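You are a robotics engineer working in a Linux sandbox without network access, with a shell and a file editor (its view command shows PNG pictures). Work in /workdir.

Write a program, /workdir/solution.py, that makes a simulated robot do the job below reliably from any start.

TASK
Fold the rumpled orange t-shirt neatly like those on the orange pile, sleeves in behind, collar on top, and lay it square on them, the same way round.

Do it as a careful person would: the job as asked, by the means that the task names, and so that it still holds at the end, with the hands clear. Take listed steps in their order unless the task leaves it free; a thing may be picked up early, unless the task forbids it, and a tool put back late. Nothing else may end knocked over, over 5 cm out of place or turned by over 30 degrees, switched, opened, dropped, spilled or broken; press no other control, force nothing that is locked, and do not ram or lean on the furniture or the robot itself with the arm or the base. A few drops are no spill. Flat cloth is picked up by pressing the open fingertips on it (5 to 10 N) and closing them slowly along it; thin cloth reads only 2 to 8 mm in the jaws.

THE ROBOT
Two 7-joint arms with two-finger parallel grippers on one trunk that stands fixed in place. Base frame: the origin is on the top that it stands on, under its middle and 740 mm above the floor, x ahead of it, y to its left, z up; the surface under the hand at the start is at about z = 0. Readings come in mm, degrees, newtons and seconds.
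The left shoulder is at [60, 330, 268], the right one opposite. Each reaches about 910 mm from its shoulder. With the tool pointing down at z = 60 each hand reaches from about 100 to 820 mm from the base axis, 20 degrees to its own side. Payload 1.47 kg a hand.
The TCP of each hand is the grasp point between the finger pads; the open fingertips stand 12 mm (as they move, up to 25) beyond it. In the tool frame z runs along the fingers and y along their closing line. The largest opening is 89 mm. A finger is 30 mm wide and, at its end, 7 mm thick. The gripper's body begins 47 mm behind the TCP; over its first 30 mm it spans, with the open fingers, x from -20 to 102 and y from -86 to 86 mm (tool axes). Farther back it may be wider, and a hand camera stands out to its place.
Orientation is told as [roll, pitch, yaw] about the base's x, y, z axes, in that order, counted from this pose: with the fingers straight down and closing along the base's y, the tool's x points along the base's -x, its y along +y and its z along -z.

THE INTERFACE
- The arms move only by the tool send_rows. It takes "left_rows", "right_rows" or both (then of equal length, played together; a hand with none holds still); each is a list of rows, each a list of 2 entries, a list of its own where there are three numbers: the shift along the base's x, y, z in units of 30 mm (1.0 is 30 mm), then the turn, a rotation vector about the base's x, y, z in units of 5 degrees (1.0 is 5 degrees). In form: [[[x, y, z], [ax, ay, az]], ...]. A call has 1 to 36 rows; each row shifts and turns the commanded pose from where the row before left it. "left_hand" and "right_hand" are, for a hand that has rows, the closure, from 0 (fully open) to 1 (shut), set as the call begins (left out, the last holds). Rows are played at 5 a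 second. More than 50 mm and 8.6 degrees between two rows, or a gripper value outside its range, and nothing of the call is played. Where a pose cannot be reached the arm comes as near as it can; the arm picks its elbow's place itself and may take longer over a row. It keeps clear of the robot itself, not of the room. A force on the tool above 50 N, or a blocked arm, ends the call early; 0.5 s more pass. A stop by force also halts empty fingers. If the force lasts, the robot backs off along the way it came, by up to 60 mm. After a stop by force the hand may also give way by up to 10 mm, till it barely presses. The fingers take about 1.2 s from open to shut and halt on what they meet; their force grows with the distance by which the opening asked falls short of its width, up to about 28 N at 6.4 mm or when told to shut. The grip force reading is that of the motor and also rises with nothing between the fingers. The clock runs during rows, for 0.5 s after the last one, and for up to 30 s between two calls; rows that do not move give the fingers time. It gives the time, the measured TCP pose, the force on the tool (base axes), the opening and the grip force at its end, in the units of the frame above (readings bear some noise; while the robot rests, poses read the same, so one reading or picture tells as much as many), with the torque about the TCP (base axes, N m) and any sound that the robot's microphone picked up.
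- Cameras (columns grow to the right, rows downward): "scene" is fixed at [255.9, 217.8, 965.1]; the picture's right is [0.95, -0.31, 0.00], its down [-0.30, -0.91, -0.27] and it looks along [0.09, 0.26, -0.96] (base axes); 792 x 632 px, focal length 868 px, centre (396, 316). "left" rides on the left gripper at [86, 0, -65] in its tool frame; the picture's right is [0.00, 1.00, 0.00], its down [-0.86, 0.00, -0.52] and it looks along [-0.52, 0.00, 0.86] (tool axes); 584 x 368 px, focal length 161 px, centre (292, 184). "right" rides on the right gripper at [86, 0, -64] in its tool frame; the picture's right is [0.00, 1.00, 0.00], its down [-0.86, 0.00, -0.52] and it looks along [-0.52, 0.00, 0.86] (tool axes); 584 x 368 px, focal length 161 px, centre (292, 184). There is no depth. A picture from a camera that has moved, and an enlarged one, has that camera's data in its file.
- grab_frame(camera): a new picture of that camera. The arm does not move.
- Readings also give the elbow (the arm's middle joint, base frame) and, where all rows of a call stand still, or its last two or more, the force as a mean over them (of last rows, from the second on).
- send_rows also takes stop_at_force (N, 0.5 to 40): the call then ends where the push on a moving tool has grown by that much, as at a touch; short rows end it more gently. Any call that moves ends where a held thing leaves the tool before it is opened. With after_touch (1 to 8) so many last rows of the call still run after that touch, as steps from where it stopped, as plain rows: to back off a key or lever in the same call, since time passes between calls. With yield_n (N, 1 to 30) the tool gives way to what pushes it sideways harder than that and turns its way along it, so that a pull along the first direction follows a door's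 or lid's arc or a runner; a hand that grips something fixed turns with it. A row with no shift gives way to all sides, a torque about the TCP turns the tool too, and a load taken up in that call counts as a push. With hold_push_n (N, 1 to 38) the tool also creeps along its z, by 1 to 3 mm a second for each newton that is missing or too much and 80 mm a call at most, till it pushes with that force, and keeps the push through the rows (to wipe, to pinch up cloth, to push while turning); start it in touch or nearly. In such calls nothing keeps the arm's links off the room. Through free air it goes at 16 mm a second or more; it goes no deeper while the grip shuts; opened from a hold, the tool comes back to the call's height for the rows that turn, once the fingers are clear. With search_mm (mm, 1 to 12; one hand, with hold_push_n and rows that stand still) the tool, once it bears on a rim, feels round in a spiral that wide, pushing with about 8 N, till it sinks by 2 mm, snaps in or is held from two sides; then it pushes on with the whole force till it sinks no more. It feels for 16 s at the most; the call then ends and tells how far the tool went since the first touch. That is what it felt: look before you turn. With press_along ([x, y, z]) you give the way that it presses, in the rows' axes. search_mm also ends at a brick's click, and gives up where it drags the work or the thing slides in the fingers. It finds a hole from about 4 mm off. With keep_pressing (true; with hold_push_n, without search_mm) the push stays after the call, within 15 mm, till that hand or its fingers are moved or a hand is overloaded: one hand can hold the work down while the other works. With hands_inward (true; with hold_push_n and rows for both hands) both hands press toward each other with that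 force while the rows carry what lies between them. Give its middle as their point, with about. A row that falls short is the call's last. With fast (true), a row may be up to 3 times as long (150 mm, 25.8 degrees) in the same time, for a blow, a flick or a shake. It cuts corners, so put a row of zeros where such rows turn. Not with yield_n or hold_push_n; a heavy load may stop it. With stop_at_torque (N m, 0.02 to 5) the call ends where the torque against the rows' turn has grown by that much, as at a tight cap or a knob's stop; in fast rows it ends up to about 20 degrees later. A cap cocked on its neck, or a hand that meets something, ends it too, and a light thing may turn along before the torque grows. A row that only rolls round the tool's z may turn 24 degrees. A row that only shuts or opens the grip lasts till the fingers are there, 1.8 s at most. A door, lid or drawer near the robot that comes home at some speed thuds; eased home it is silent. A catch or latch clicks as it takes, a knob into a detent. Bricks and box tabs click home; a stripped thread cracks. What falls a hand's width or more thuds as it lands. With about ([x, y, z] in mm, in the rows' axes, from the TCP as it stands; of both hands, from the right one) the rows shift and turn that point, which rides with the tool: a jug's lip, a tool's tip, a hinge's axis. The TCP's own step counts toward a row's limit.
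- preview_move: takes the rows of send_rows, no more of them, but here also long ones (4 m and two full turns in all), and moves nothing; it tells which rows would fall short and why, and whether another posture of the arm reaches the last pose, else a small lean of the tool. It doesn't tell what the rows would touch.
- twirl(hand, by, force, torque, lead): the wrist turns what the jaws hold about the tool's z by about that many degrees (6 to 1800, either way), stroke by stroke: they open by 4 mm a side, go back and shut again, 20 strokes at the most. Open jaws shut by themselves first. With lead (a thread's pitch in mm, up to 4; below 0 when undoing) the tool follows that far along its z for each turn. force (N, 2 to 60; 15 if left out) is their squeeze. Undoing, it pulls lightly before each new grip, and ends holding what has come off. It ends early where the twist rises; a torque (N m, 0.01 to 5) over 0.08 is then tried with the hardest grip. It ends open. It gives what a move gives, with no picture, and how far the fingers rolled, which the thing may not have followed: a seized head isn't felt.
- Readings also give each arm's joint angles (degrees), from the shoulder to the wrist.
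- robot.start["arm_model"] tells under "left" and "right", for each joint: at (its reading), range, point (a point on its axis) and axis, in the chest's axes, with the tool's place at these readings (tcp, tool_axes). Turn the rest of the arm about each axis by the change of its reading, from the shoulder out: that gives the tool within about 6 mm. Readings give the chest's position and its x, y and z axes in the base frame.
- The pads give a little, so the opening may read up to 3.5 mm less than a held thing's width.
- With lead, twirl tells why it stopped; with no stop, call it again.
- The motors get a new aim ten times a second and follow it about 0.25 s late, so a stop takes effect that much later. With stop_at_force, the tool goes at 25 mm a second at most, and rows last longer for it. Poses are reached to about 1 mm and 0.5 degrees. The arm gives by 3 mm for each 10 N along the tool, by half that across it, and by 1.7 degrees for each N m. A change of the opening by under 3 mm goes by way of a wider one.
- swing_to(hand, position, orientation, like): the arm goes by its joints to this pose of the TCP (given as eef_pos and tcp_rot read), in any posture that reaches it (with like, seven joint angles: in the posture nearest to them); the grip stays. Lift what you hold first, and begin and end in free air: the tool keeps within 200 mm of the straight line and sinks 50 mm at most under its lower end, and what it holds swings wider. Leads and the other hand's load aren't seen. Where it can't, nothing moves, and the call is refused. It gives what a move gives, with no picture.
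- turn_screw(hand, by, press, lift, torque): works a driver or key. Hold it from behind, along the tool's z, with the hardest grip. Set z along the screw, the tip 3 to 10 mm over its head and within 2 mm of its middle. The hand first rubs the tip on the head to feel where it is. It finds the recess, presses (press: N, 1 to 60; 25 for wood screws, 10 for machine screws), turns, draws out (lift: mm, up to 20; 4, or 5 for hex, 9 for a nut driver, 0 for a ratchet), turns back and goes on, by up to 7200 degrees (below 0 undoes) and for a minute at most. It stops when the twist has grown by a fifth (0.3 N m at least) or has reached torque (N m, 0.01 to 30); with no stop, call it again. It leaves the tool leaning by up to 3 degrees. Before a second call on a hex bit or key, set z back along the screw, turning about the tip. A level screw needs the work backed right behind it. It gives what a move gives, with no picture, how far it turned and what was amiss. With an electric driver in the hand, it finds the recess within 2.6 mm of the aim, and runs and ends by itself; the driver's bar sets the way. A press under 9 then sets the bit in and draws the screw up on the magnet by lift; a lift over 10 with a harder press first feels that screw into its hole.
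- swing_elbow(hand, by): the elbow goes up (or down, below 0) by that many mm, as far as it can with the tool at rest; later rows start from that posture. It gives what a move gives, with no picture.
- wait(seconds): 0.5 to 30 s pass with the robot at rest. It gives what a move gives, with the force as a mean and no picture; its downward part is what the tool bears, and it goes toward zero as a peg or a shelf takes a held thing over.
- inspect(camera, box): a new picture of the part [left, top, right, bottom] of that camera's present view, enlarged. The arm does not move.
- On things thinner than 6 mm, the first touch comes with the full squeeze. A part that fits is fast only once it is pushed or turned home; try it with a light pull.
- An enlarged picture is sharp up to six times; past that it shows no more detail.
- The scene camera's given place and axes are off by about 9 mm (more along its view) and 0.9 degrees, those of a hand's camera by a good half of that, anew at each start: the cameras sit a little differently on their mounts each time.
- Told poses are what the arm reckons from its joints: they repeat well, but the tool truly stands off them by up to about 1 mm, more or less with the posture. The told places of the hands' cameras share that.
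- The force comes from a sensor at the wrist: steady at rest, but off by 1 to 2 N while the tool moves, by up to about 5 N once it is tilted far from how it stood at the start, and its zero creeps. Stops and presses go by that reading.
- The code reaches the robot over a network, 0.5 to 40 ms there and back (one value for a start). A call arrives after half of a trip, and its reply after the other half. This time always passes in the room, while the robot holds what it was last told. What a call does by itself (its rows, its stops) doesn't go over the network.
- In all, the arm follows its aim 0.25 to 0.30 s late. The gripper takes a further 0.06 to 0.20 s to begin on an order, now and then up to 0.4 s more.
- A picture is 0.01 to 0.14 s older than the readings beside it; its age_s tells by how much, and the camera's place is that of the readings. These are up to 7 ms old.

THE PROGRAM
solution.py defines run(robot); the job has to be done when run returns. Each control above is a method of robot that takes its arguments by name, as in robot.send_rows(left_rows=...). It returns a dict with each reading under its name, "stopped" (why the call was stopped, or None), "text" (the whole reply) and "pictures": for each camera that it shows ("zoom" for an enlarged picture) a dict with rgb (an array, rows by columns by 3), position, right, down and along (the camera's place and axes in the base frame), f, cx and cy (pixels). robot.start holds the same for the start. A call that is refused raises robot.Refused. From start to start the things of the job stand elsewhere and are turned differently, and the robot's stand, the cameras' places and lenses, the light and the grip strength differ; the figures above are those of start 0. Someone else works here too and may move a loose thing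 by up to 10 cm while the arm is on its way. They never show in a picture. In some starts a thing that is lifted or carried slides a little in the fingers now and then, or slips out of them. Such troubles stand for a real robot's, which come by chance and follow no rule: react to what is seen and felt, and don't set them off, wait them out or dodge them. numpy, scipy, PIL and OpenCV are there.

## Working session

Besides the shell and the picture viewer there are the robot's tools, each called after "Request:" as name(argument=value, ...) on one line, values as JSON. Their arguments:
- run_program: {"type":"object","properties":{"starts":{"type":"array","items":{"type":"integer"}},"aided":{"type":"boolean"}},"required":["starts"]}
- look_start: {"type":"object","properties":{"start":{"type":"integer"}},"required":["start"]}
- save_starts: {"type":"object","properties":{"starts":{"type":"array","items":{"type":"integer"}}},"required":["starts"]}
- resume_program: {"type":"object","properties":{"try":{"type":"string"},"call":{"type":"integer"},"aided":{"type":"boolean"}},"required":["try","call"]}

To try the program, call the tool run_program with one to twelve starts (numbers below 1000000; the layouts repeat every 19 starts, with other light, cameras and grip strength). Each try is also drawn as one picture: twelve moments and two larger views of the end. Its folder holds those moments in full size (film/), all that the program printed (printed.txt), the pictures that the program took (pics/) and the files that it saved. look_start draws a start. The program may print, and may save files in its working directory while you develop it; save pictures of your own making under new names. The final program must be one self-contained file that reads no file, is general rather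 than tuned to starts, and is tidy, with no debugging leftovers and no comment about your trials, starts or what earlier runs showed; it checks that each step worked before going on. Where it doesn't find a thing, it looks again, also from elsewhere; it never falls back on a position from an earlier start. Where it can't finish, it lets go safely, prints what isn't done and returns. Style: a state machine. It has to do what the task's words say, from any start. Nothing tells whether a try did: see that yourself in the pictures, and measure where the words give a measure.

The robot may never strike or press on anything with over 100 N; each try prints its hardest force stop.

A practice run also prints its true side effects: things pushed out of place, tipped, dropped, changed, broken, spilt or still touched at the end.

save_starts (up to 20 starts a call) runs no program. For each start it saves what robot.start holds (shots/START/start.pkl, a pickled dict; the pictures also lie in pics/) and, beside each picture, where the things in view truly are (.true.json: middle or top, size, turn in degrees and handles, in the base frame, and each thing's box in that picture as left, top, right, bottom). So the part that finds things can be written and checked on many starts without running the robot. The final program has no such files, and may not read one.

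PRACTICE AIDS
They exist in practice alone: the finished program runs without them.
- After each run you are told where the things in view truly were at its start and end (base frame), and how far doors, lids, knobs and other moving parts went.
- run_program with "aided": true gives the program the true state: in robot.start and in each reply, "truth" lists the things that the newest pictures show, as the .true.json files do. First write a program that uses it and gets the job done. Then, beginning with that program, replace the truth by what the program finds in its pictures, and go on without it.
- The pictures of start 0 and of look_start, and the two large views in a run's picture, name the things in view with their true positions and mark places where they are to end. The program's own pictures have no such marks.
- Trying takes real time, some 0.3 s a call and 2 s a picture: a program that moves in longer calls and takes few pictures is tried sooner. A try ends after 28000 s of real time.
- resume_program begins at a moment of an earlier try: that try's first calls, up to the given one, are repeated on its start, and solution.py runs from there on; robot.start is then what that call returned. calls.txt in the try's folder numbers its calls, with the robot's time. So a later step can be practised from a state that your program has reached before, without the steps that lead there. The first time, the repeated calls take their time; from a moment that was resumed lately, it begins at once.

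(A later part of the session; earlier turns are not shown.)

View /workdir/pics/b.jpg

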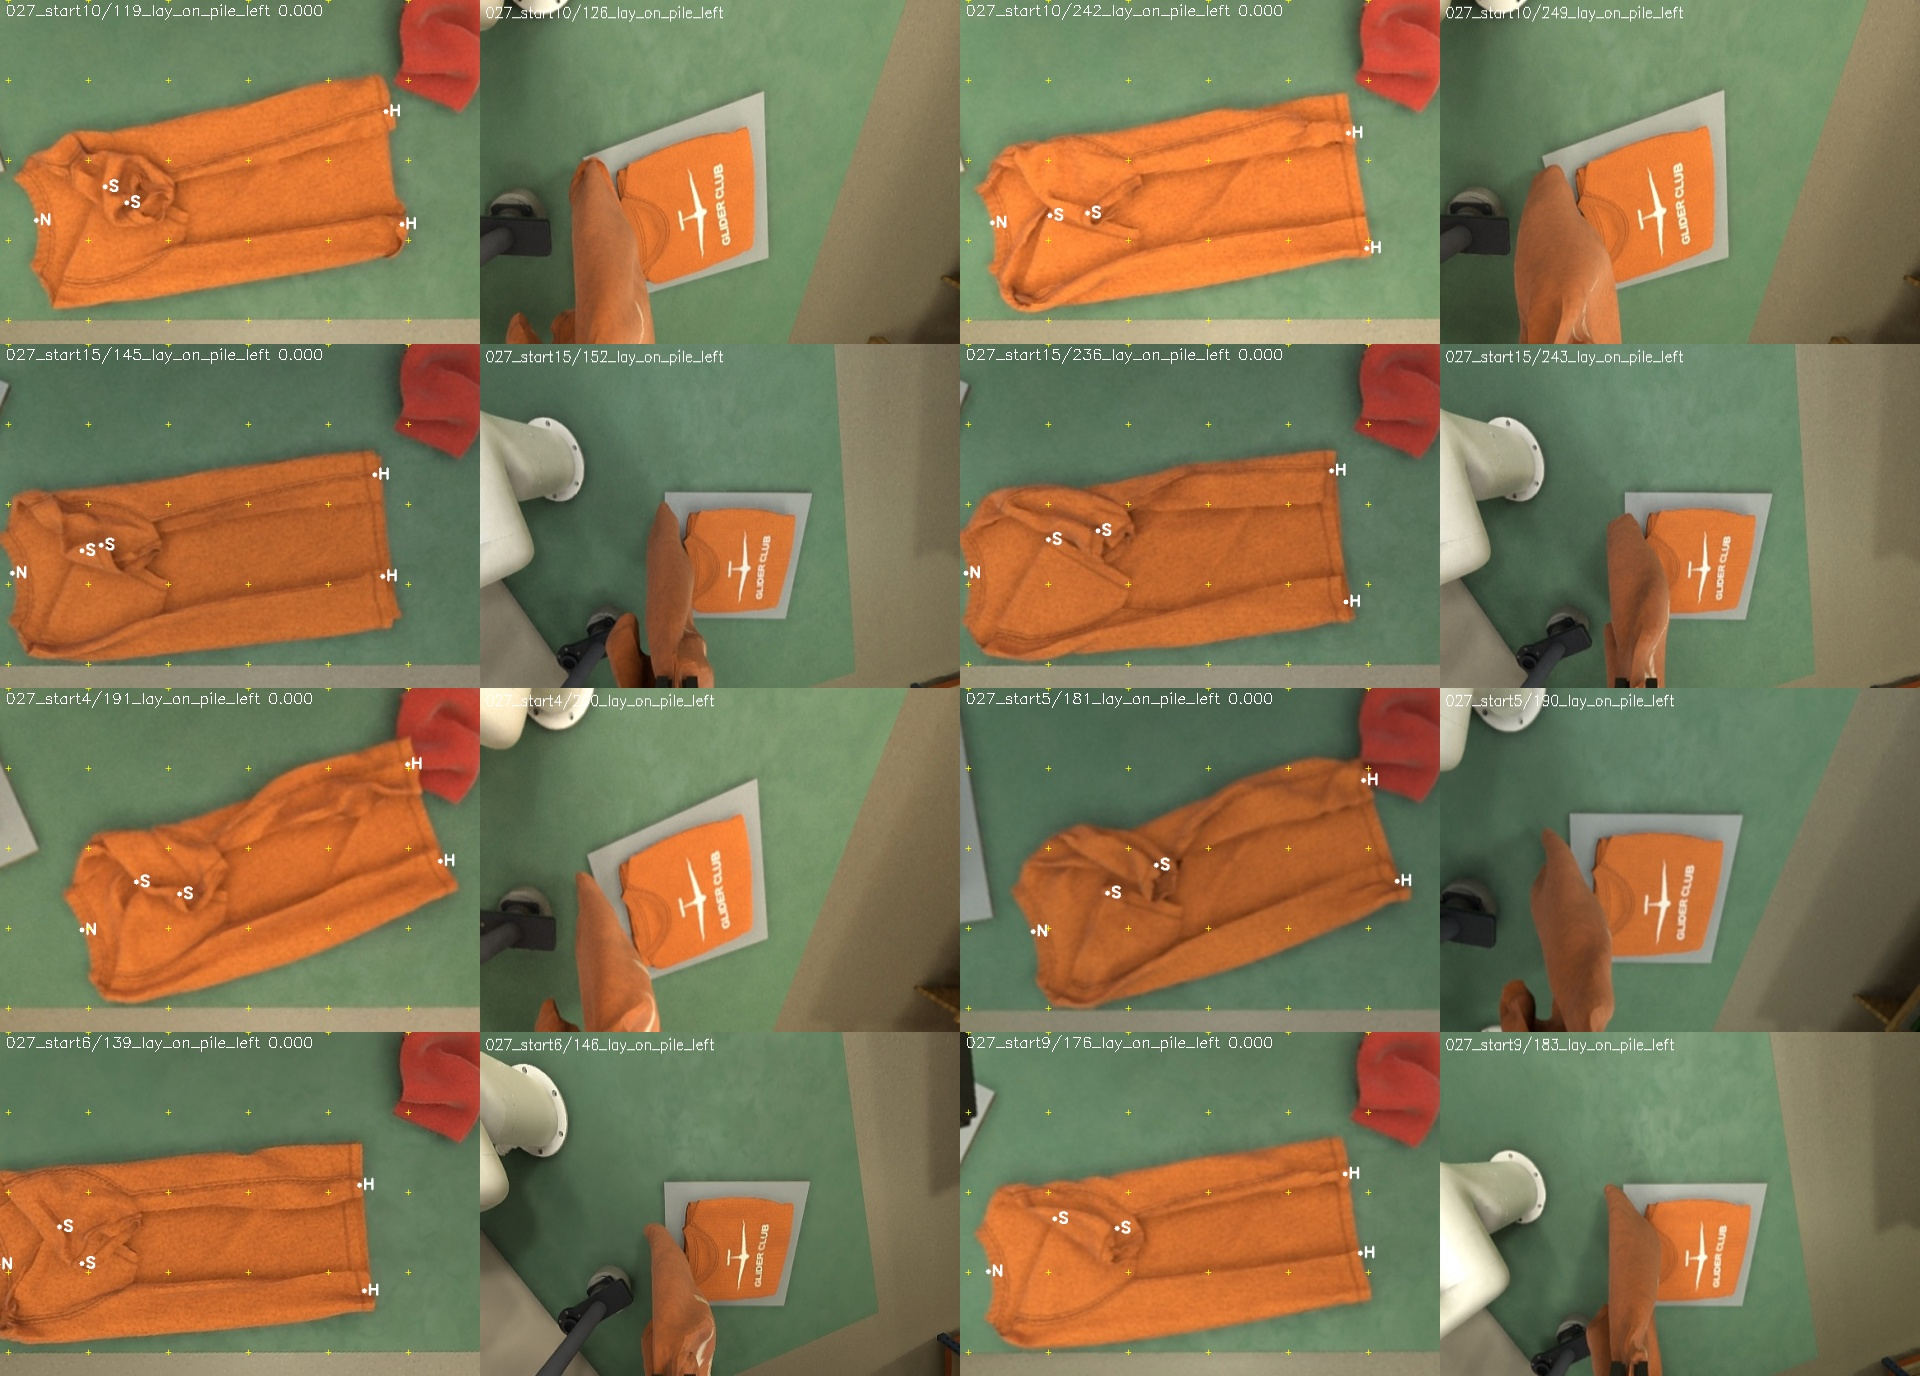

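```bash
cd /workdir; wc -l src/*.py; cat src/c_job.py
```

```text
  376 src/a_vision.py
  226 src/b_arms.py
  584 src/c_job.py
 1186 total


# ------------------------------------------------------------------- the job

OVERVIEW = Aim(vec(437, 499, 564), 15, 22)      # the left hand looks down on the folding place
ASIDE = {'left': Aim(vec(380, 690, 420), 45), 'right': Aim(vec(380, -330, 300), 0)}
FOLDING_PLACE = [(x, y, 0) for x in (110, 640) for y in (170, 790)]
LANE = 405.                  # x along which the shirt is drawn out
NEAREST = 212.               # least x for the right hand before the left arm's foot
RIGHT_REACH = 825.
BOARD_MARGINS = (45., 34.)   # the pile's board stands out so far at its ends and its sides
FINGER_ROOM = 28.            # a pinch keeps so far from the board and other laundry
FOLDED_WIDTH = 208.
FOLD_LINE = vec((122, 43), (117, LENGTH - 18))      # where the shirt is pinched to fold a side
CREASE = FOLD_LINE - ((22, 5), (17, 0))             # and where that side then bends
CUFF = vec(232, 153)
MOST_TURNS, MOST_PLACINGS, MOST_STEPS = 8, 4, 90

Grip = namedtuple('Grip', 'top bottom top_mark bottom_mark')
Grip.__doc__ = 'Places on the table for the right and the left hand, and the points of the pattern that they take.'


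def around(centre, z, radius):
    return [at(corner, z) for corner in rectangle(centre, 0, 2 * radius, 2 * radius)]


def grasp(hand, point, heading, z=0.):
    """An aim at the point, as near to the heading (or its reverse) as the arm's reach allows."""
    straight = azimuth(hand, point)
    freedom = np.interp(span(hand, point), (700, 760, 820), (90, 40, 22))
    heading = np.clip(wrap(heading, straight + 10, 180), straight - freedom, straight + freedom)
    crowded = np.interp(span('left', point), (250, 320), (1, 0)) if hand == 'right' else 0
    if crowded:              # lean away from the left arm
        heading = np.clip(heading, straight - 20 + 35 * crowded, straight + 30)
    return Aim(at(point, z), heading, 30 * crowded)


def below_top_edge(across):
    return vec(across, 18 + np.interp(across, *np.transpose([NECK, SHOULDER_SEAM, SLEEVE_TIP])))


def straight_edge(points, along):
    """A robust line through the points: where it is at each place along the given bearing, and its bearing."""
    s, t = (points @ turning(along)).T
    slope, offset = least_squares(lambda p: p[0] * (s - s.mean()) + p[1] - t, (0, np.median(t)),
                                  loss='soft_l1', f_scale=1.5).x
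    return turning(along) @ vec(s.mean(), offset), along + math.degrees(math.atan(slope))


class Strip:
    """A shirt that lies face down with its far side folded over, in axes along that fold."""

    def __init__(self, shirt, guess):
        local = (shirt.outline - shirt.centre) @ turning(guess)
        first, last = local[:, 0].min(), local[:, 0].max()
        far = (local[:, 1] < -30) & (local[:, 0] > first + 60) & (local[:, 0] < last - 35)
        if far.sum() < 100:
            raise Setback('there is no long fold to be seen')
        self.origin, self.angle = straight_edge(shirt.outline[far], guess)
        self.outline = self.local(shirt.outline)
        self.waviness = float(np.percentile(abs(self.outline[far, 1]), 90))
        top = self.outline[(self.outline[:, 1] > 20) & (self.outline[:, 1] < 190), 0].min()
        collar = OUTLINE[(abs(OUTLINE[:, 0]) < 85) & (OUTLINE[:, 1] < 40)]
        middle = self.table(vec(top, FOLDED_WIDTH / 2))
        move, self.collar_miss = shirt.snap(middle + collar[:, ::-1] @ turning(self.angle).T, middle)
        self.origin = self.table(vec(self.local(move(middle))[0], 0))
        self.outline = self.local(shirt.outline)
        self.collar = float(self.local(move(middle))[1])
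        hem = self.outline[(self.outline[:, 0] > 300) & (self.outline[:, 1] > 30) & (self.outline[:, 1] < 170)]
        self.length = float(np.median(hem[:, 0])) if len(hem) else 0.

    def local(self, points):
        """Distances from the collar toward the hem, and from the far fold toward the robot."""
        return (points - self.origin) @ turning(self.angle)

    def table(self, points):
        return self.origin + points @ turning(self.angle).T

    def sides(self, first, last):
        """Far and near edge between these distances from the collar."""
        across = self.outline[(self.outline[:, 0] > first) & (self.outline[:, 0] < last), 1]
        far, near = across[across < 100], across[across >= 100]
        if not len(far) or not len(near):
            raise Setback('the shirt is shorter than it should be')
        return float(np.median(far)), float(np.median(near))

    def near_side(self, shirt, mark, radius):
        """Where a point of the pattern lies on the near side, going by the outline round it, and the mean miss."""
        points = self.table(np.vstack([mark, OUTLINE[np.hypot(*(OUTLINE - mark).T) < radius]])[:, ::-1] + (0, self.collar))
        move, miss = shirt.snap(points[1:], points[0])
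        return move(points[0]), miss

    def top_at(self, across):
        return float(self.outline[abs(self.outline[:, 1] - across) < 3, 0].min(initial=100))


class Job:
    """The state machine: each state does one step and gives the state that follows."""

    def __init__(self, robot):
        self.arms = Arms(robot)
        self.catalogue = fold_catalogue()
        self.pile = self.shirt = self.clearance = self.grip = self.axis = self.trailing = None
        self.table_edge, self.clutter = None, np.zeros(MAP_SHAPE, bool)
        self.turns = self.placings = 0

    def run(self):
        state = self.survey
        for _ in range(MOST_STEPS):
            try:
                state = state()
            except (Setback, self.arms.robot.Refused) as trouble:
                print(f'{state.__name__}: {trouble}')
                state = self.recover
            except Hopeless as trouble:
                return self.give_up(trouble)
            if state is None:
                return print('The shirt lies folded on the pile.')
        return self.give_up('too many steps went wrong')

    def give_up(self, reason):
        try:
            self.put_down()
            self.withdraw()
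        except (Setback, self.arms.robot.Refused):
            self.arms.open(HANDS, FULL_OPENING)
        print(f'Not done: the shirt does not lie neatly folded on the pile ({reason}).')

    # ---- looking

    def over_pile(self, hand, turn, height, ahead=0.):
        """An aim, turned from the arm's direction, that puts the hand's camera above the pile or ahead of it."""
        heading = azimuth(hand, self.pile.centre) + turn
        axes = tool_axes(heading, 14, 0)
        camera = at(self.pile.centre + ahead * unit(heading), self.pile.top + height)
        return Aim(camera - axes @ vec(86, 0, -65) + tip_offset(axes), heading, 14)

    def pile_view(self, hand, z, radius=190):
        return View(self.arms.picture(hand, around(self.pile.centre, z, radius)), z)

    def withdraw(self):
        """Both hands go up to where they look from, clear of everything."""
        ways = {'left': [OVERVIEW], 'right': [ASIDE['right']]}
        if self.pile:
            ways['right'] = [self.over_pile('right', 70, 380, 20)]
        if any(self.arms.tip(hand)[2] < 60 for hand in HANDS):
            self.arms.move(**{hand: self.arms.shifted(hand, 70 * UP) for hand in HANDS})
        self.arms.move(pace=48, rest=1, openings=dict.fromkeys(HANDS, FULL_OPENING), **ways)

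    def sight_print(self, hand):
        """The camera and the middle of the pile's print, if all of it is in view."""
        view = self.pile_view(hand, self.pile.top)
        pile, score = match_print(self.pile, view, 110, 15)
        whole = sample(morph(view.cloth & view.seen, cv2.MORPH_ERODE, 15), print_of(pile)).all()
        return [(view.camera, print_middle(view, pile))] if score > .75 and whole else []

    def circle_pile(self, hand):
        """Sightings of the print from opposite sides, near and far, straight and aslant."""
        sightings = []
        for turn, height, ahead in ((90, 280, 0), (90, 400, 140), (-90, 400, -30), (-90, 280, 90)):
            self.arms.move(pace=48, rest=1, **{hand: [self.over_pile(hand, turn, height, ahead)]})
            sightings += self.sight_print(hand)
        return sightings

    def survey(self):
        """Find the pile, set both hand cameras true on its print, and map what is in the way."""
        arms = self.arms
        arms.move(pace=48, left=[OVERVIEW], openings={'left': FULL_OPENING})
        for place in ((430, 30, 330), (400, -120, 430), (330, 100, 430)):
            arms.move(right=[Aim(vec(*place), azimuth('right', place) + 120, 10)],
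                      openings={'right': FULL_OPENING})
            self.pile = find_pile(View(arms.picture('right'), 40))
            if self.pile:
                break
        else:
            raise Hopeless('no pile of folded shirts is to be seen')
        sightings = {'right': self.circle_pile('right')}
        arms.move(pace=48, right=[ASIDE['right']])
        sightings['left'] = self.sight_print('left')
        arms.move(pace=48, left=[Aim(vec(520, 280, 400), 20)])
        sightings['left'] += self.circle_pile('left')
        if min(map(len, sightings.values())) < 3:
            raise Setback('the print on the pile was not seen from all sides')
        heights = []
        for hand in HANDS:
            arms.mount[hand], height = calibrate(sightings[hand])
            heights.append(height)
        arms.move(pace=48, left=[Aim(vec(520, 280, 400), -40), OVERVIEW])
        self.withdraw()
        pile = find_pile(self.pile_view('right', float(np.mean(heights)), 280))
        if not pile:
            raise Setback('the pile could not be measured')
        self.pile = pile
        view = View(arms.picture('left'), 0)
        table = view.table[int(300 - MAP_ORIGIN[1]):int(700 - MAP_ORIGIN[1])]
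        self.table_edge = float(np.flatnonzero(table.mean(0) > .2).max(initial=0) + MAP_ORIGIN[0])
        self.map_clutter(view)
        return self.assess

    def map_clutter(self, view):
        """Note how far each place is from the board and other things; what the shirt hides stays as it was."""
        self.clutter = view.clutter() | self.clutter & ~view.table
        self.clutter[:, int(self.table_edge - 15 - MAP_ORIGIN[0]):] = False
        self.clearance = -depth_in(self.clutter | draw([footprint(self.pile, *BOARD_MARGINS)]))

    def follow_pile(self, hand):
        """Note where the pile is now; tells whether its print was seen."""
        pile, score = match_print(self.pile, self.pile_view(hand, self.pile.top, 240), 120, 30)
        if score > .8 and (dist(pile.centre, self.pile.centre) > 6 or abs(pile.angle - self.pile.angle) > 3):
            self.pile = pile
        return score > .8

    def find_shirt(self, camera):
        view = View(camera, 3)
        shadow = pile_shadow(self.pile, view, 14)
        found = outlines(morph(view.cloth & ~shadow, cv2.MORPH_OPEN, 7), 2500)
        if not found:
            return None, view
        hidden = shadow | ~view.seen
        hidden[:, int(self.table_edge + 6 - MAP_ORIGIN[0]):] = True
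        return Shirt(view, found[0], hidden), view

    def look(self):
        """Clear the view and find the shirt: at the folding place, else anywhere on the table."""
        self.withdraw()
        self.follow_pile('right')
        for hand, part in (('left', FOLDING_PLACE), ('left', None), ('right', None)):
            shirt, view = self.find_shirt(self.arms.picture(hand, part))
            if shirt and (part is None or sample(morph(view.seen, cv2.MORPH_ERODE, 7), shirt.outline).mean() > .93):
                if hand == 'left':
                    self.map_clutter(view)
                self.shirt = shirt
                return shirt
        return None

    # ---- spreading the shirt

    def roomy(self, spot, direction):
        """The spot, or the first place a little way on, where the fingers have cloth under them and room."""
        spots = spot + np.arange(0, 44, 4.)[:, None] * unit(direction)
        free = (sample(self.clearance, spots) >= FINGER_ROOM) & (sample(self.shirt.depth, spots) > 4)
        return spots[free][0] if free.any() else None

    def cleared(self, grip):
        """The grip, its ends moved toward each other until the fingers have room there."""
        heading = bearing(grip.bottom - grip.top)
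        top, bottom = self.roomy(grip.top, heading), self.roomy(grip.bottom, heading + 180)
        if top is None or bottom is None:
            return None
        return Grip(top, bottom, grip.top_mark + (0, dist(top, grip.top)), grip.bottom_mark - (0, dist(bottom, grip.bottom)))

    def side_grip(self, side, across):
        """A point of the top edge that far from the middle, and that side's hem corner, if both lie free."""
        shirt, pose = self.shirt, self.shirt.pose
        mirror = vec(side, 1)
        mark, corner = below_top_edge(across) * mirror, HEM_CORNER * mirror
        if pose.covered(mark) or pose.covered(corner):
            return None
        to_table, miss = shirt.local(below_top_edge(across - 60) * mirror, 130)
        top = shirt.within(to_table(mark), 14)
        outward = unit(bearing(pose.place(corner) - pose.place(corner - vec(60, 80) * mirror)))
        bottom = shirt.within(shirt.corner(pose.place(corner), outward) - 22 * outward, 11)
        if miss > 6 or span('right', top) > RIGHT_REACH or min(span('left', top), span('left', bottom)) < 150:
            return None
        if max(top[0], bottom[0]) > self.table_edge - 8 or not -60 < bearing(bottom - top) < 150:
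            return None
        return self.cleared(Grip(top, bottom, below_top_edge(across), HEM_CORNER - (13, 18)))

    def fold_line(self, side):
        """The two ends of the line on which that side of a flat shirt is folded."""
        shirt, mirror = self.shirt, vec(side, 1)
        near_collar, collar_miss = shirt.local(vec(side * 30, 10), 125)
        near_hem, hem_miss = shirt.local(HEM_CORNER * mirror, 130)
        if collar_miss > 3.5 or hem_miss > 3.5 or abs(wrap(shirt.pose.angle)) > 30:
            return None
        shoulder, hem = FOLD_LINE * mirror
        return self.cleared(Grip(near_collar(shoulder), near_hem(hem), *CREASE))

    def loose_end(self, shirt):
        """A grasp on the tip that hung lowest when the shirt was last laid down, else on its most outlying one."""
        points = shirt.outline[shirt.outline[:, 0] < self.table_edge - 5]
        offsets = points - shirt.centre
        scores = np.hypot(*offsets.T) if self.trailing is None else offsets @ self.trailing
        scores -= 3 * np.maximum(0, FINGER_ROOM - sample(self.clearance, points))
        scores -= 3 * np.maximum(0, 170 - np.hypot(*(points - SHOULDER['left'][:2]).T))
        tip = points[np.argmax(scores)]
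        outward = bearing(tip - points_of(shirt.mask & draw([rectangle(tip, 0, 140, 140)])).mean(0))
        return shirt.within(tip - 20 * unit(outward), 12), outward

    def assess(self):
        """Look at the shirt and choose the step that brings it nearest to lying flat, face up."""
< truncated lines 297-325 >
...SIDE['right']])
        return self.shake_out

    def draw_out(self):
        """Hang the shirt from the left hand and lay it out long, its lowest tip toward the right hand."""
        arms = self.arms
        start = max(240., footprint(self.pile)[:, 1].max() + 50)
        tip = arms.tip('left')
        way = [vec(tip[0], tip[1], max(tip[2], 130)), vec(LANE, max(start, (tip[1] + start) / 2), max(tip[2], 450)),
               vec(LANE, start, 610)]
        arms.move(rest=2, left=[Aim(point, azimuth('left', point)) for point in way])
        way = [vec(LANE, start, 590), vec(LANE + 35, start + 470, 158)]
        arms.move(pace=36, left=[Aim(point, azimuth('left', point)) for point in way])
        self.trailing = vec(0, -1)

    def shake_out(self):
        """Lift the shirt by one end; if it comes out long, the right hand takes the other."""
        arms = self.arms
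        self.turns = 0
        if span('left', self.grip.tip) < 900 and dist(self.grip.tip[:2], arms.tip('right')[:2]) < 300:
            arms.move(right=[ASIDE['right']])
        arms.pinch(left=self.grip)
        self.draw_out()
        arms.move(right=[Aim(vec(400, 120, 300), 55, 25)], openings={'right': FULL_OPENING})
        shirt, _ = self.find_shirt(arms.picture('right', [(x, y, 0) for x in (250, 630) for y in (200, 650)]))
        if shirt is None:
            raise Setback('the hanging end was not seen')
        point, outward = self.loose_end(shirt)
        if span('right', point) < RIGHT_REACH:
            self.grip = grasp('right', point, outward)
            return self.spread
        arms.move(left=arms.shifted('left', vec(0, 10, 50 - arms.tip('left')[2])), right=[ASIDE['right']])
        arms.release(vec(0, 1), ['left'], 40)
        arms.move(left=[Aim(at(point, 200), azimuth('left', point))])
        self.grip = grasp('left', point, outward)
        return self.shake_out

    def hang(self, right, left, most):
        """Raise the shirt between the hands to these points and draw it taut; gives the width to hold it at."""
        arms = self.arms
        ways = {}
        for hand, goal in (('left', left), ('right', right)):
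            aim = arms.aim(hand)
            ways[hand] = [Aim(at(aim.tip + .25 * (goal - aim.tip), max(aim.tip[2], 140)), (aim.heading + 80) / 2),
                          Aim(goal, 80)]
        arms.move(pace=38, **ways)
        return arms.stretch(most, 9)

    def lay(self, end, axis, width, travel, hanging):
        """Lower the hanging shirt away from the robot, so that its lowest tip trails and the rest does not slide."""
        along, forward = unit(axis), unit(axis - 90)
        steps = [(travel, hanging + 6), (travel - 32, hanging - 24), (40, 45), (0, 12)]
        right = [at(end - back * forward, z) for back, z in steps]
        self.arms.move(pace=34, right=[Aim(point, 75) for point in right],
                       left=[Aim(point + at(width * along, 0), 82) for point in right])
        self.arms.release(forward)
        self.trailing = -forward

    def spread(self):
        """Stretch the shirt between its two ends and lay it down."""
        arms = self.arms
        arms.pinch(right=self.grip)
        apart = dist(arms.tip('left'), arms.tip('right')) - 10
        axis, far = 97, self.table_edge - 25
        end = vec(far, max(110, max(y - .6 * (far - x) + 50 for x, y in footprint(self.pile))))
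        middle = end - 345 * unit(axis - 90) + 235 * unit(axis)
        half = apart / 2 * unit(axis)
        width = self.hang(at(middle - half, 380), at(middle + half, 380), 620 - apart)
        self.lay(end, axis, width, 345, 360)
        return self.assess

    def free_place(self, grip, next_marks):
        """Where the right hand is to lay the shirt down, and its axis, so that the marks can be pinched next."""
        to_line = turning(bearing(grip.bottom_mark - grip.top_mark) - 90)
        outline, marks = ((points - grip.top_mark) @ to_line * (.92, 1) - (0, 6)
                          for points in (OUTLINE[OUTLINE[:, 0] < grip.top_mark[0]], next_marks))
        options = []
        for axis in range(88, 108, 2):
            for y in range(230, 330, 4):
                end = vec(self.table_edge - 25 + min(0, axis - 90) * 8, y)
                lying, pinched = (sample(self.clearance, end + points @ turning(axis - 90).T)
                                  for points in (outline, marks))
                cost = ((np.maximum(0, FINGER_ROOM + 14 - pinched) ** 2).sum() + .3 * max(0, 10 - lying.min()) ** 2
                        + (axis - 94) ** 2 + y / 10)
                options.append((cost, axis, end))
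        return min(options, key=lambda option: option[0])[1:]

    def turn_by(self, grip, next_marks):
        """Take shoulder and hem, let the shirt hang from them, and lay it down away from the robot."""
        arms = self.arms
        heading, length = bearing(grip.bottom - grip.top), dist(grip.top_mark, grip.bottom_mark)
        apart = min(dist(grip.top, grip.bottom), length) - 15
        arms.pinch(right=grasp('right', grip.top, heading), left=grasp('left', grip.bottom, heading))
        if heading < 45:     # the left hand first carries the hem round, over the right arm
            apart = max(apart, .8 * length)
            turns = np.linspace(heading, 50, 4)
            arms.move(pace=38, right=arms.shifted('right', *[vec(20 * k, -10 * k, 20 * k + 10) for k in range(4)]),
                      left=[Aim(at(grip.top + (.8 * length - 10) * unit(turn), 130), turn) for turn in turns])
        self.axis, end = self.free_place(grip, next_marks)
        along, forward = unit(self.axis), unit(self.axis - 90)
        travel = min(365., (end[0] - NEAREST) / forward[0])
        middle = end - travel * forward + length / 2 * along
        width = self.hang(at(middle - apart / 2 * along, 410), at(middle + apart / 2 * along, 410), length + 70 - apart)
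        self.lay(end, self.axis, width, travel, min(404, grip.top_mark[0] + 280))

    def turn_over(self):
        self.turn_by(self.grip, FOLD_LINE * (-1, 1))
        return self.assess

    # ---- folding it

    def fold_far_side(self):
        """Turned over along its fold line, the shirt lands face down with that side on its back."""
        self.turn_by(self.grip, vec((90, 36), (-90, 36), (-CUFF[0], CUFF[1]), (-HALF_WIDTH, LENGTH - 21)))
        return self.fold_near_side

    def look_at_strip(self):
        shirt = self.look()
        if shirt is None or len(shirt.ink) > 400:
            raise Setback('the shirt does not lie face down')
        strip = Strip(shirt, self.axis)
        self.axis = strip.angle
        if strip.waviness > 9 or strip.collar_miss > 4.5 or not 460 < strip.length < 515:
            raise Setback('the shirt does not lie straight')
        return shirt, strip

    def fold_near_side(self):
        """Carry the near sleeve and hem corner over onto the back."""
        arms = self.arms
        shirt, strip = self.look_at_strip()
        if abs(strip.collar - FOLDED_WIDTH / 2) > 17:
            raise Setback('the collar would not be in the middle')
        along, forward = unit(strip.angle), unit(strip.angle - 90)
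        mark = CUFF if VARIANT[0] else vec(247, 125)
        sleeve, miss = strip.near_side(shirt, mark, 95)
        sleeve = shirt.within(sleeve, 9)
        corner = shirt.corner(strip.table(vec(strip.length, strip.collar + HALF_WIDTH)), unit(strip.angle + 45))
        if miss > 6 or abs(strip.local(sleeve)[1] - strip.collar - mark[0]) > 35:
            raise Setback('the near sleeve is not spread')
        hem = self.roomy(shirt.within(corner + 5 * forward - 21 * along, 6), strip.angle - 176)
        if hem is None or abs(strip.local(corner)[1] - FOLDED_WIDTH / 2 - HALF_WIDTH) > 25:
            raise Setback('the hem does not lie spread and free')
        landing = 2 * np.clip(2 * strip.collar, FOLDED_WIDTH - 5, FOLDED_WIDTH + 5) - (strip.collar + mark[0] - 8) + 36
        way = strip.local(sleeve)[1] - landing
        right = [(10, 35), (.47 * way, .56 * way + 10), (.75 * way, .5 * way + 10), (.92 * way, .3 * way + 5), (way, 28)]
        way = 2 * (strip.local(hem)[1] - FOLDED_WIDTH) - 29
        left = [(6, 25, 0), (way, way + 12, 10), (way - 14, 60, 20), (way - 10, 35, 28), (way, 20, 28)]
        if VARIANT[1]:
            left = [(4, 25, 0), (way - 25, way - 5, 10), (way - 12, way - 20, 30), (way - 10, 48, 44), (way - 3, 26, 44)]
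        spot = grasp('right', sleeve, strip.angle - 15)
        arms.pinch(36, right=spot, left=grasp('left', hem, strip.angle))
        arms.move(pace=22, right=[spot._replace(tip=at(sleeve + s * forward, z)) for s, z in right],
                  left=[Aim(at(hem + s * forward, z), strip.angle, 0, roll) for s, z, roll in left])
        arms.open(HANDS, 21)
        arms.move(pace=30, left=arms.shifted('left', at(22 * forward, 10), at(42 * forward, 80)),
                  right=arms.shifted('right', at(24 * forward, 0), at(24 * forward - 15 * along, 70)))
        return self.lay_on_pile

    def abreast(self, apart, *stations):
        """Aims for both hands, side by side at the stations (middle, heading); the left wrist turns only so far."""
        ways = {'left': [], 'right': []}
        for middle, heading in stations:
            half = at(apart / 2 * unit(heading), 0)
            ways['left'].append(Aim(middle + half, min(heading, azimuth('left', middle + half) + 160)))
            ways['right'].append(Aim(middle - half, heading, 14))
        return ways

    def lay_on_pile(self):
        """Lift the strip by its shoulders, lay its lower half on the pile and the upper half back over it."""
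        arms = self.arms
        shirt, strip = self.look_at_strip()
        widths = [near - far for far, near in (strip.sides(first, first + 70) for first in range(50, 420, 70))]
        if max(abs(width - FOLDED_WIDTH) for width in widths) > 22 or abs(strip.collar - widths[0] / 2) > 18:
            print(f'lay_on_pile: the strip is {min(widths):.0f} to {max(widths):.0f} mm wide, or lopsided')
            self.turns += 2
            ends = strip.table(vec((strip.top_at(14) + 20, 14), (strip.length - 20, 14)))
            self.grip = self.cleared(Grip(*ends, *CREASE))
            return self.fold_far_side if self.grip and self.turns < MOST_TURNS else self.assess
        far, near = strip.sides(35, 75)
        heading = strip.angle - 90
        bite, inset, opening = (20, 16, 54) if VARIANT[2] else (14, 13, 46)
        spots = {hand: strip.table(vec(strip.top_at(across) + bite, across))
                 for hand, across in (('left', far + inset), ('right', near - inset))}
        arms.move(left=[Aim(at(spots['left'], 300), heading)], right=[Aim(at(spots['right'] - (20, 60), 200), heading, 14)])
        arms.pinch(opening, left=Aim(at(spots['left'], 4), heading), right=Aim(at(spots['right'], 4), heading, 14))
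        apart = dist(*spots.values())
        middle = (spots['left'] + spots['right']) / 2
        arms.move(pace=32, **self.abreast(apart, (at(middle + 15 * unit(strip.angle), 100), heading),
                                          (vec(475, 245, 330), 25), (vec(430, 170, self.pile.top + 470), 55)))
        for _ in range(2):
            arms.move(pace=30, rest=2, **self.abreast(apart, self.station(-125, 470)))
            before = self.pile
            if not self.follow_pile('left') or self.pile is before:
                break
        self.placings += 1
        arms.move(pace=22, **self.abreast(apart, self.station(-125, 440), self.station(80, 245),
                                          self.station(245, 200)))
        arms.move(pace=22, **self.abreast(apart, self.station(120, 212), self.station(20, 115),
                                          self.station(-87 + bite, 28)))
        arms.open(HANDS, 22)
        back = -unit(self.pile.angle)
        arms.move(pace=20, **{hand: arms.shifted(hand, at(40 * back, 2), at(45 * back, 90)) for hand in HANDS})
        return self.check

    def station(self, along, height):
        pile = self.pile
        return at(pile.centre + along * unit(pile.angle), pile.top + height), pile.angle + 90

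    def check(self):
        """The new print must lie over the old one, and nothing may stick out."""
        self.arms.move(left=[Aim(vec(400, 330, 330), 30)])
        self.withdraw()
        faults = self.faults(self.arms.picture('right', around(self.pile.centre, self.pile.top, 240)))
        if not faults:
            return None
        if self.placings >= MOST_PLACINGS:
            raise Hopeless(' and '.join(faults))
        print('check:', ' and '.join(faults))
        return self.take_from_pile

    def faults(self, camera):
        """What is amiss with the shirt on the pile."""
        pile = self.pile
        top, score = match_print(pile, View(camera, pile.top + 22), 60, 15)
        if score < .7:
            return ['the print does not show smooth on top']
        outline = max(outlines(View(camera, pile.top + 12).cloth, 0), key=lambda found: draw([found]).sum())
        on_pile, on_shirt = ((outline - p.centre) @ turning(p.angle) for p in (pile, top))
        shift = (top.centre - pile.centre) @ turning(pile.angle)
        beyond_pile = (abs(on_pile) - (pile.length / 2, pile.width / 2)).max(1)
        beyond_shirt = np.maximum(-on_shirt[:, 0] - pile.length / 2, abs(on_shirt[:, 1]) - FOLDED_WIDTH / 2)
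        print('   score %.2f shift' % score, np.round(shift), 'turn %.1f' % (top.angle - pile.angle), 'beyond pile %.0f shirt %.0f' % (beyond_pile.max(), beyond_shirt[beyond_pile > 5].max(initial=0)))
        return [fault for fault, found in (
            ('it lies off the pile', abs(shift).max() > 17 or beyond_pile.max() > 27),
            ('it lies askew', abs(top.angle - pile.angle) > 6),
            ('something sticks out', (beyond_shirt[beyond_pile > 5] > 15).any())) if found]

    # ---- when something went wrong

    def put_down(self):
        """Whatever is still held goes back onto the folding place."""
        arms = self.arms
        holding = [hand for hand in HANDS if arms.holds(hand)]
        keep = holding[0] if holding and max(arms.tip(hand)[2] for hand in holding) > 45 else None
        free = [hand for hand in HANDS if hand != keep]
        arms.open(free, 45)
        arms.move(**{hand: arms.shifted(hand, max(0, 130 - arms.tip(hand)[2]) * UP) for hand in free})
        if keep is None:
            return
        arms.move(**{free[0]: [ASIDE[free[0]]]})
        if keep == 'left':
            self.draw_out()
            arms.move(left=arms.shifted('left', vec(0, 10, 50 - arms.tip('left')[2])))
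        else:
            arms.move(right=[Aim(point, 65) for point in (vec(330, 200, 520), vec(300, 370, 480), vec(460, 340, 70))])
        arms.release(vec(0, 1), [keep], 40)

    def recover(self):
        self.turns += 1
        self.put_down()
        return self.assess if self.table_edge else self.survey


def run(robot):
    Job(robot).run()
```

```bash
cd /workdir; cat src/b_arms.py
```

```text
# ------------------------------------------------------------------ the arms

SHOULDER = {'left': vec(60, 330, 268), 'right': vec(60, -330, 268)}
FULL_OPENING = 89.
EMPTY = 1.                   # jaws that read less hold nothing
STILL = [[0, 0, 0], [0, 0, 0]]

Aim = namedtuple('Aim', 'tip heading tilt roll', defaults=(0., 0.))
Aim.__doc__ = """Where the fingertips go. The jaws close across the heading; tilt swings the fingers
along it and is changed as reach demands; roll swings them to its left."""


class Setback(Exception):
    """A step did not work out, and the job has to be taken up again from a fresh look."""


class Hopeless(Exception):
    """The job cannot be finished."""


def azimuth(hand, point):
    return bearing(np.asarray(point)[:2] - SHOULDER[hand][:2])


def span(hand, point):
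    return dist(np.asarray(point)[:2], SHOULDER[hand][:2])


def tool_axes(heading, tilt, roll):
    angles = np.stack(np.broadcast_arrays(heading, roll, np.negative(tilt)), -1)
    return Rotation.from_euler('ZXY', angles, degrees=True).as_matrix() * (1, -1, -1)


def tip_offset(axes):
    """From the TCP to the lowest edge of the nearly shut fingertips."""
    return 23 * axes[..., 2] - 12 * axes[..., 0] * np.clip(6 * axes[..., 2:, 0], -1, 1)


def tool_pose(hand, aim):
    """TCP and axes for an aim, tilted so that the arm neither stretches out nor backs its elbow into the wall."""
    tilts = aim.tilt + np.arange(-70., 71.)
    axes = tool_axes(aim.heading, tilts, aim.roll)
    tcps, fingers = aim.tip - tip_offset(axes), axes[..., 2]
    flange = tcps - 247 * fingers - SHOULDER[hand]
    aside = flange - fingers * (flange * fingers).sum(1, keepdims=True)
    wrist = flange - 76 * aside / np.linalg.norm(aside, axis=1, keepdims=True)
    reach = np.linalg.norm(wrist, axis=1)
    upper_arm = np.degrees(np.arctan2(np.hypot(wrist[:, 0], wrist[:, 1]), wrist[:, 2])
                           - np.arccos(np.clip((298 ** 2 + reach ** 2 - 351 ** 2) / (2 * 298 * reach), -1, 1)))
    cost = (abs(tilts - aim.tilt) + 3 * np.maximum(0, reach - 606) + 10 * np.maximum(0, -22 - upper_arm)
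            + np.maximum(0, 190 - reach))
    best = int(np.argmin(cost))
    return tcps[best], axes[best]


def blend(a, b, share):
    return Aim(*(p + share * (q - p) for p, q in zip(a, b)))


class Linkage:
    """One arm's joints, to foresee where its elbow drifts as it follows rows with the least joint motion."""

    def __init__(self, model, chest):
        self.zero, self.axes = np.array(model['at']), np.array(model['axis'])
        self.points = np.vstack([model['point'], model['tcp']]) + chest

    def posed(self, angles):
        axes, points = self.axes.copy(), self.points.copy()
        for joint, angle in enumerate(angles - self.zero):
            turn = Rotation.from_rotvec(axes[joint] * angle, degrees=True).as_matrix()
            axes[joint:] = axes[joint:] @ turn.T
            points[joint:] = points[joint] + (points[joint:] - points[joint]) @ turn.T
        return axes, points

    def step(self, angles, row):
        axes, points = self.posed(angles)
        jacobian = np.vstack([np.cross(axes, points[7] - points[:7]).T / 1000, axes.T])
        return np.degrees(np.linalg.pinv(jacobian, .01) @ vec(*np.multiply(row[0], .03), *np.radians(row[1]) * 5))

    def safe_rows(self, angles, rows):
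        """How many of the rows can be played before the elbow nears the wall or hangs far to one side."""
        angles = np.array(angles, float)
        for count, row in enumerate(rows):
            angles += self.step(angles + self.step(angles, row) / 2, row)
            shoulder, elbow, wrist = self.posed(angles)[1][[1, 3, 5]]
            aside = abs((elbow - shoulder)[:2] @ unit(bearing(wrist - shoulder) + 90))
            if aside > 150 or aside > 25 and elbow[0] < -65:
                return count
        return len(rows)


class Arms:
    """Both arms, with their grippers and cameras."""

    def __init__(self, robot):
        self.robot, self.readings = robot, dict(robot.start)
        self.shut = set()
        self.mount = {hand: np.zeros(6) for hand in HANDS}
        self.first = {hand: (robot.start['pictures'][hand], *self.pose(hand)) for hand in HANDS}
        self.linkage = {hand: Linkage(robot.start['arm_model'][hand], robot.start['chest position']) for hand in HANDS}

    def pose(self, hand):
        turn = Rotation.from_euler('xyz', self.readings[hand + '_tcp_rot'], degrees=True).as_matrix()
        return vec(*self.readings[hand + '_eef_pos']), turn * (-1, 1, -1)

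    def aim(self, hand):
        tcp, axes = self.pose(hand)
        heading, roll, pitch = Rotation.from_matrix(axes * (1, -1, -1)).as_euler('ZXY', degrees=True)
        return Aim(tcp + tip_offset(axes), wrap(heading, azimuth(hand, tcp)), -pitch, roll)

    def tip(self, hand):
        return self.aim(hand).tip

    def shifted(self, hand, *offsets):
        """Aims at these offsets from where the hand is now."""
        aim = self.aim(hand)
        return [aim._replace(tip=aim.tip + offset) for offset in offsets]

    def holds(self, hand):
        return hand in self.shut and self.readings[hand + '_gripper_width'] > EMPTY

    def check_holds(self):
        for hand in sorted(self.shut):
            if not self.holds(hand):
                raise Setback(f'the cloth slipped from the {hand} hand')

    def send(self, rows, openings=None, **options):
        """Play rows, as many calls as it takes; gives why they stopped early, if they did."""
        for hand, opening in (openings or {}).items():
            options[hand + '_hand'] = 1 - opening / FULL_OPENING
            (self.shut.discard if opening else self.shut.add)(hand)
        done, total = 0, len(next(iter(rows.values())))
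        while done < total:
            count = min(36, total - done)
            if 'hold_push_n' not in options:
                count = min(self.clear_elbow(hand, r[done:done + count]) for hand, r in rows.items())
            reply = self.robot.send_rows(**{hand + '_rows': r[done:done + count] for hand, r in rows.items()},
                                         **options)
            self.readings.update(reply)
            if reply['stopped']:
                return reply['stopped']
            done += count
        return None

    def clear_elbow(self, hand, rows):
        """Swing the elbow up if the rows would soon take it astray; gives how many may then be played."""
        count = self.linkage[hand].safe_rows(self.readings[hand + '_joint angles'], rows)
        if count < min(len(rows), 4) and rows[0] != STILL:
            self.readings.update(self.robot.swing_elbow(hand=hand, by=120))
            count = self.linkage[hand].safe_rows(self.readings[hand + '_joint angles'], rows)
        return max(count, min(len(rows), 2))

    def rows_for(self, ways, pace):
        aims = {hand: self.aim(hand) for hand in ways}
        poses = {hand: self.pose(hand) for hand in ways}
        rows = {hand: [] for hand in ways}
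        for leg in zip(*ways.values()):
            goals = dict(zip(ways, leg))
            count = max(math.ceil(max(dist(goals[hand].tip, aims[hand].tip) / pace,
                                      dist(goals[hand][1:], aims[hand][1:]) / 8, 1)) for hand in ways)
            for share in np.arange(1, count + 1) / count:
                reached = {hand: tool_pose(hand, blend(aims[hand], goals[hand], share)) for hand in ways}
                steps = {hand: (reached[hand][0] - poses[hand][0],
                                Rotation.from_matrix(reached[hand][1] @ poses[hand][1].T).as_rotvec(degrees=True))
                         for hand in ways}
                parts = max(math.ceil(max(np.linalg.norm(shift) / 49, np.linalg.norm(turn) / 8.5, 1))
                            for shift, turn in steps.values())
                for hand, (shift, turn) in steps.items():
                    rows[hand] += [[(shift / parts / 30).tolist(), (turn / parts / 5).tolist()]] * parts
                poses = reached
            aims = goals
        return rows

    def move(self, pace=42, rest=0, openings=None, **ways):
        """Take each hand through its list of aims, pace mm to a row, and check that it all went well."""
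        rows = {hand: r + [STILL] * rest for hand, r in self.rows_for(ways, pace).items()}
        stopped = self.send(rows, openings)
        self.check_holds()
        for hand, way in ways.items():
            if dist(self.tip(hand), way[-1].tip) > 15:
                raise Setback(f'the {hand} hand fell short: {stopped}')

    def open(self, hands, opening):
        self.send({hand: [STILL] for hand in hands}, dict.fromkeys(hands, opening))

    def pinch(self, opening=38, **spots):
        """Press the open fingertips on the cloth at each aim, and close them along it."""
        ways = {}
        for hand, spot in spots.items():
            fingers = tool_pose(hand, spot)[1][:, 2]
            ways[hand] = [spot._replace(tip=spot.tip + offset) for offset in (30 * UP - 70 * fingers, 40 * UP, 9 * UP)]
        self.move(openings=dict.fromkeys(spots, opening), **ways)
        self.send({hand: [STILL] * 5 for hand in spots}, hold_push_n=6)
        self.send({hand: [STILL] for hand in spots}, dict.fromkeys(spots, 0), hold_push_n=6)
        for hand in spots:
            if not self.holds(hand):
                raise Setback(f'the {hand} hand caught no cloth')

    def stretch(self, most, slack):
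        """Draw the hands apart until the cloth is taut; gives their distance, less the slack."""
        along = self.tip('left') - self.tip('right')
        along /= np.linalg.norm(along)
        ways = {'left': self.shifted('left', along * most / 2), 'right': self.shifted('right', -along * most / 2)}
        self.send(self.rows_for(ways, 4), stop_at_force=1.6)
        self.check_holds()
        return dist(self.tip('left'), self.tip('right')) - slack

    def release(self, away, hands=HANDS, opening=24):
        """Let go of cloth that lies on something, and back off without lifting it."""
        self.open(hands, opening)
        self.move(pace=30, **{hand: self.shifted(hand, at(8 * away, 12), at(22 * away, 80)) for hand in hands})

    def picture(self, hand, points=None):
        """A picture by that hand's camera, enlarged to the points if any are given."""
        if points is None:
            return Camera(self.robot.grab_frame(camera=hand)['pictures'][hand], self.mount[hand])
        first, first_tcp, first_axes = self.first[hand]
        tcp, axes = self.pose(hand)
        pixels = Camera(first).project(first_tcp + (np.asarray(points) - tcp) @ axes @ first_axes.T)
        size = vec(*first['rgb'].shape[1::-1])
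        low = np.clip(pixels.min(0), 0, size - 40)
        box = [*low, *np.clip(pixels.max(0), low + 40, size)]
        reply = self.robot.inspect(camera=hand, box=[int(edge) for edge in box])
        return Camera(reply['pictures']['zoom'], self.mount[hand])
```

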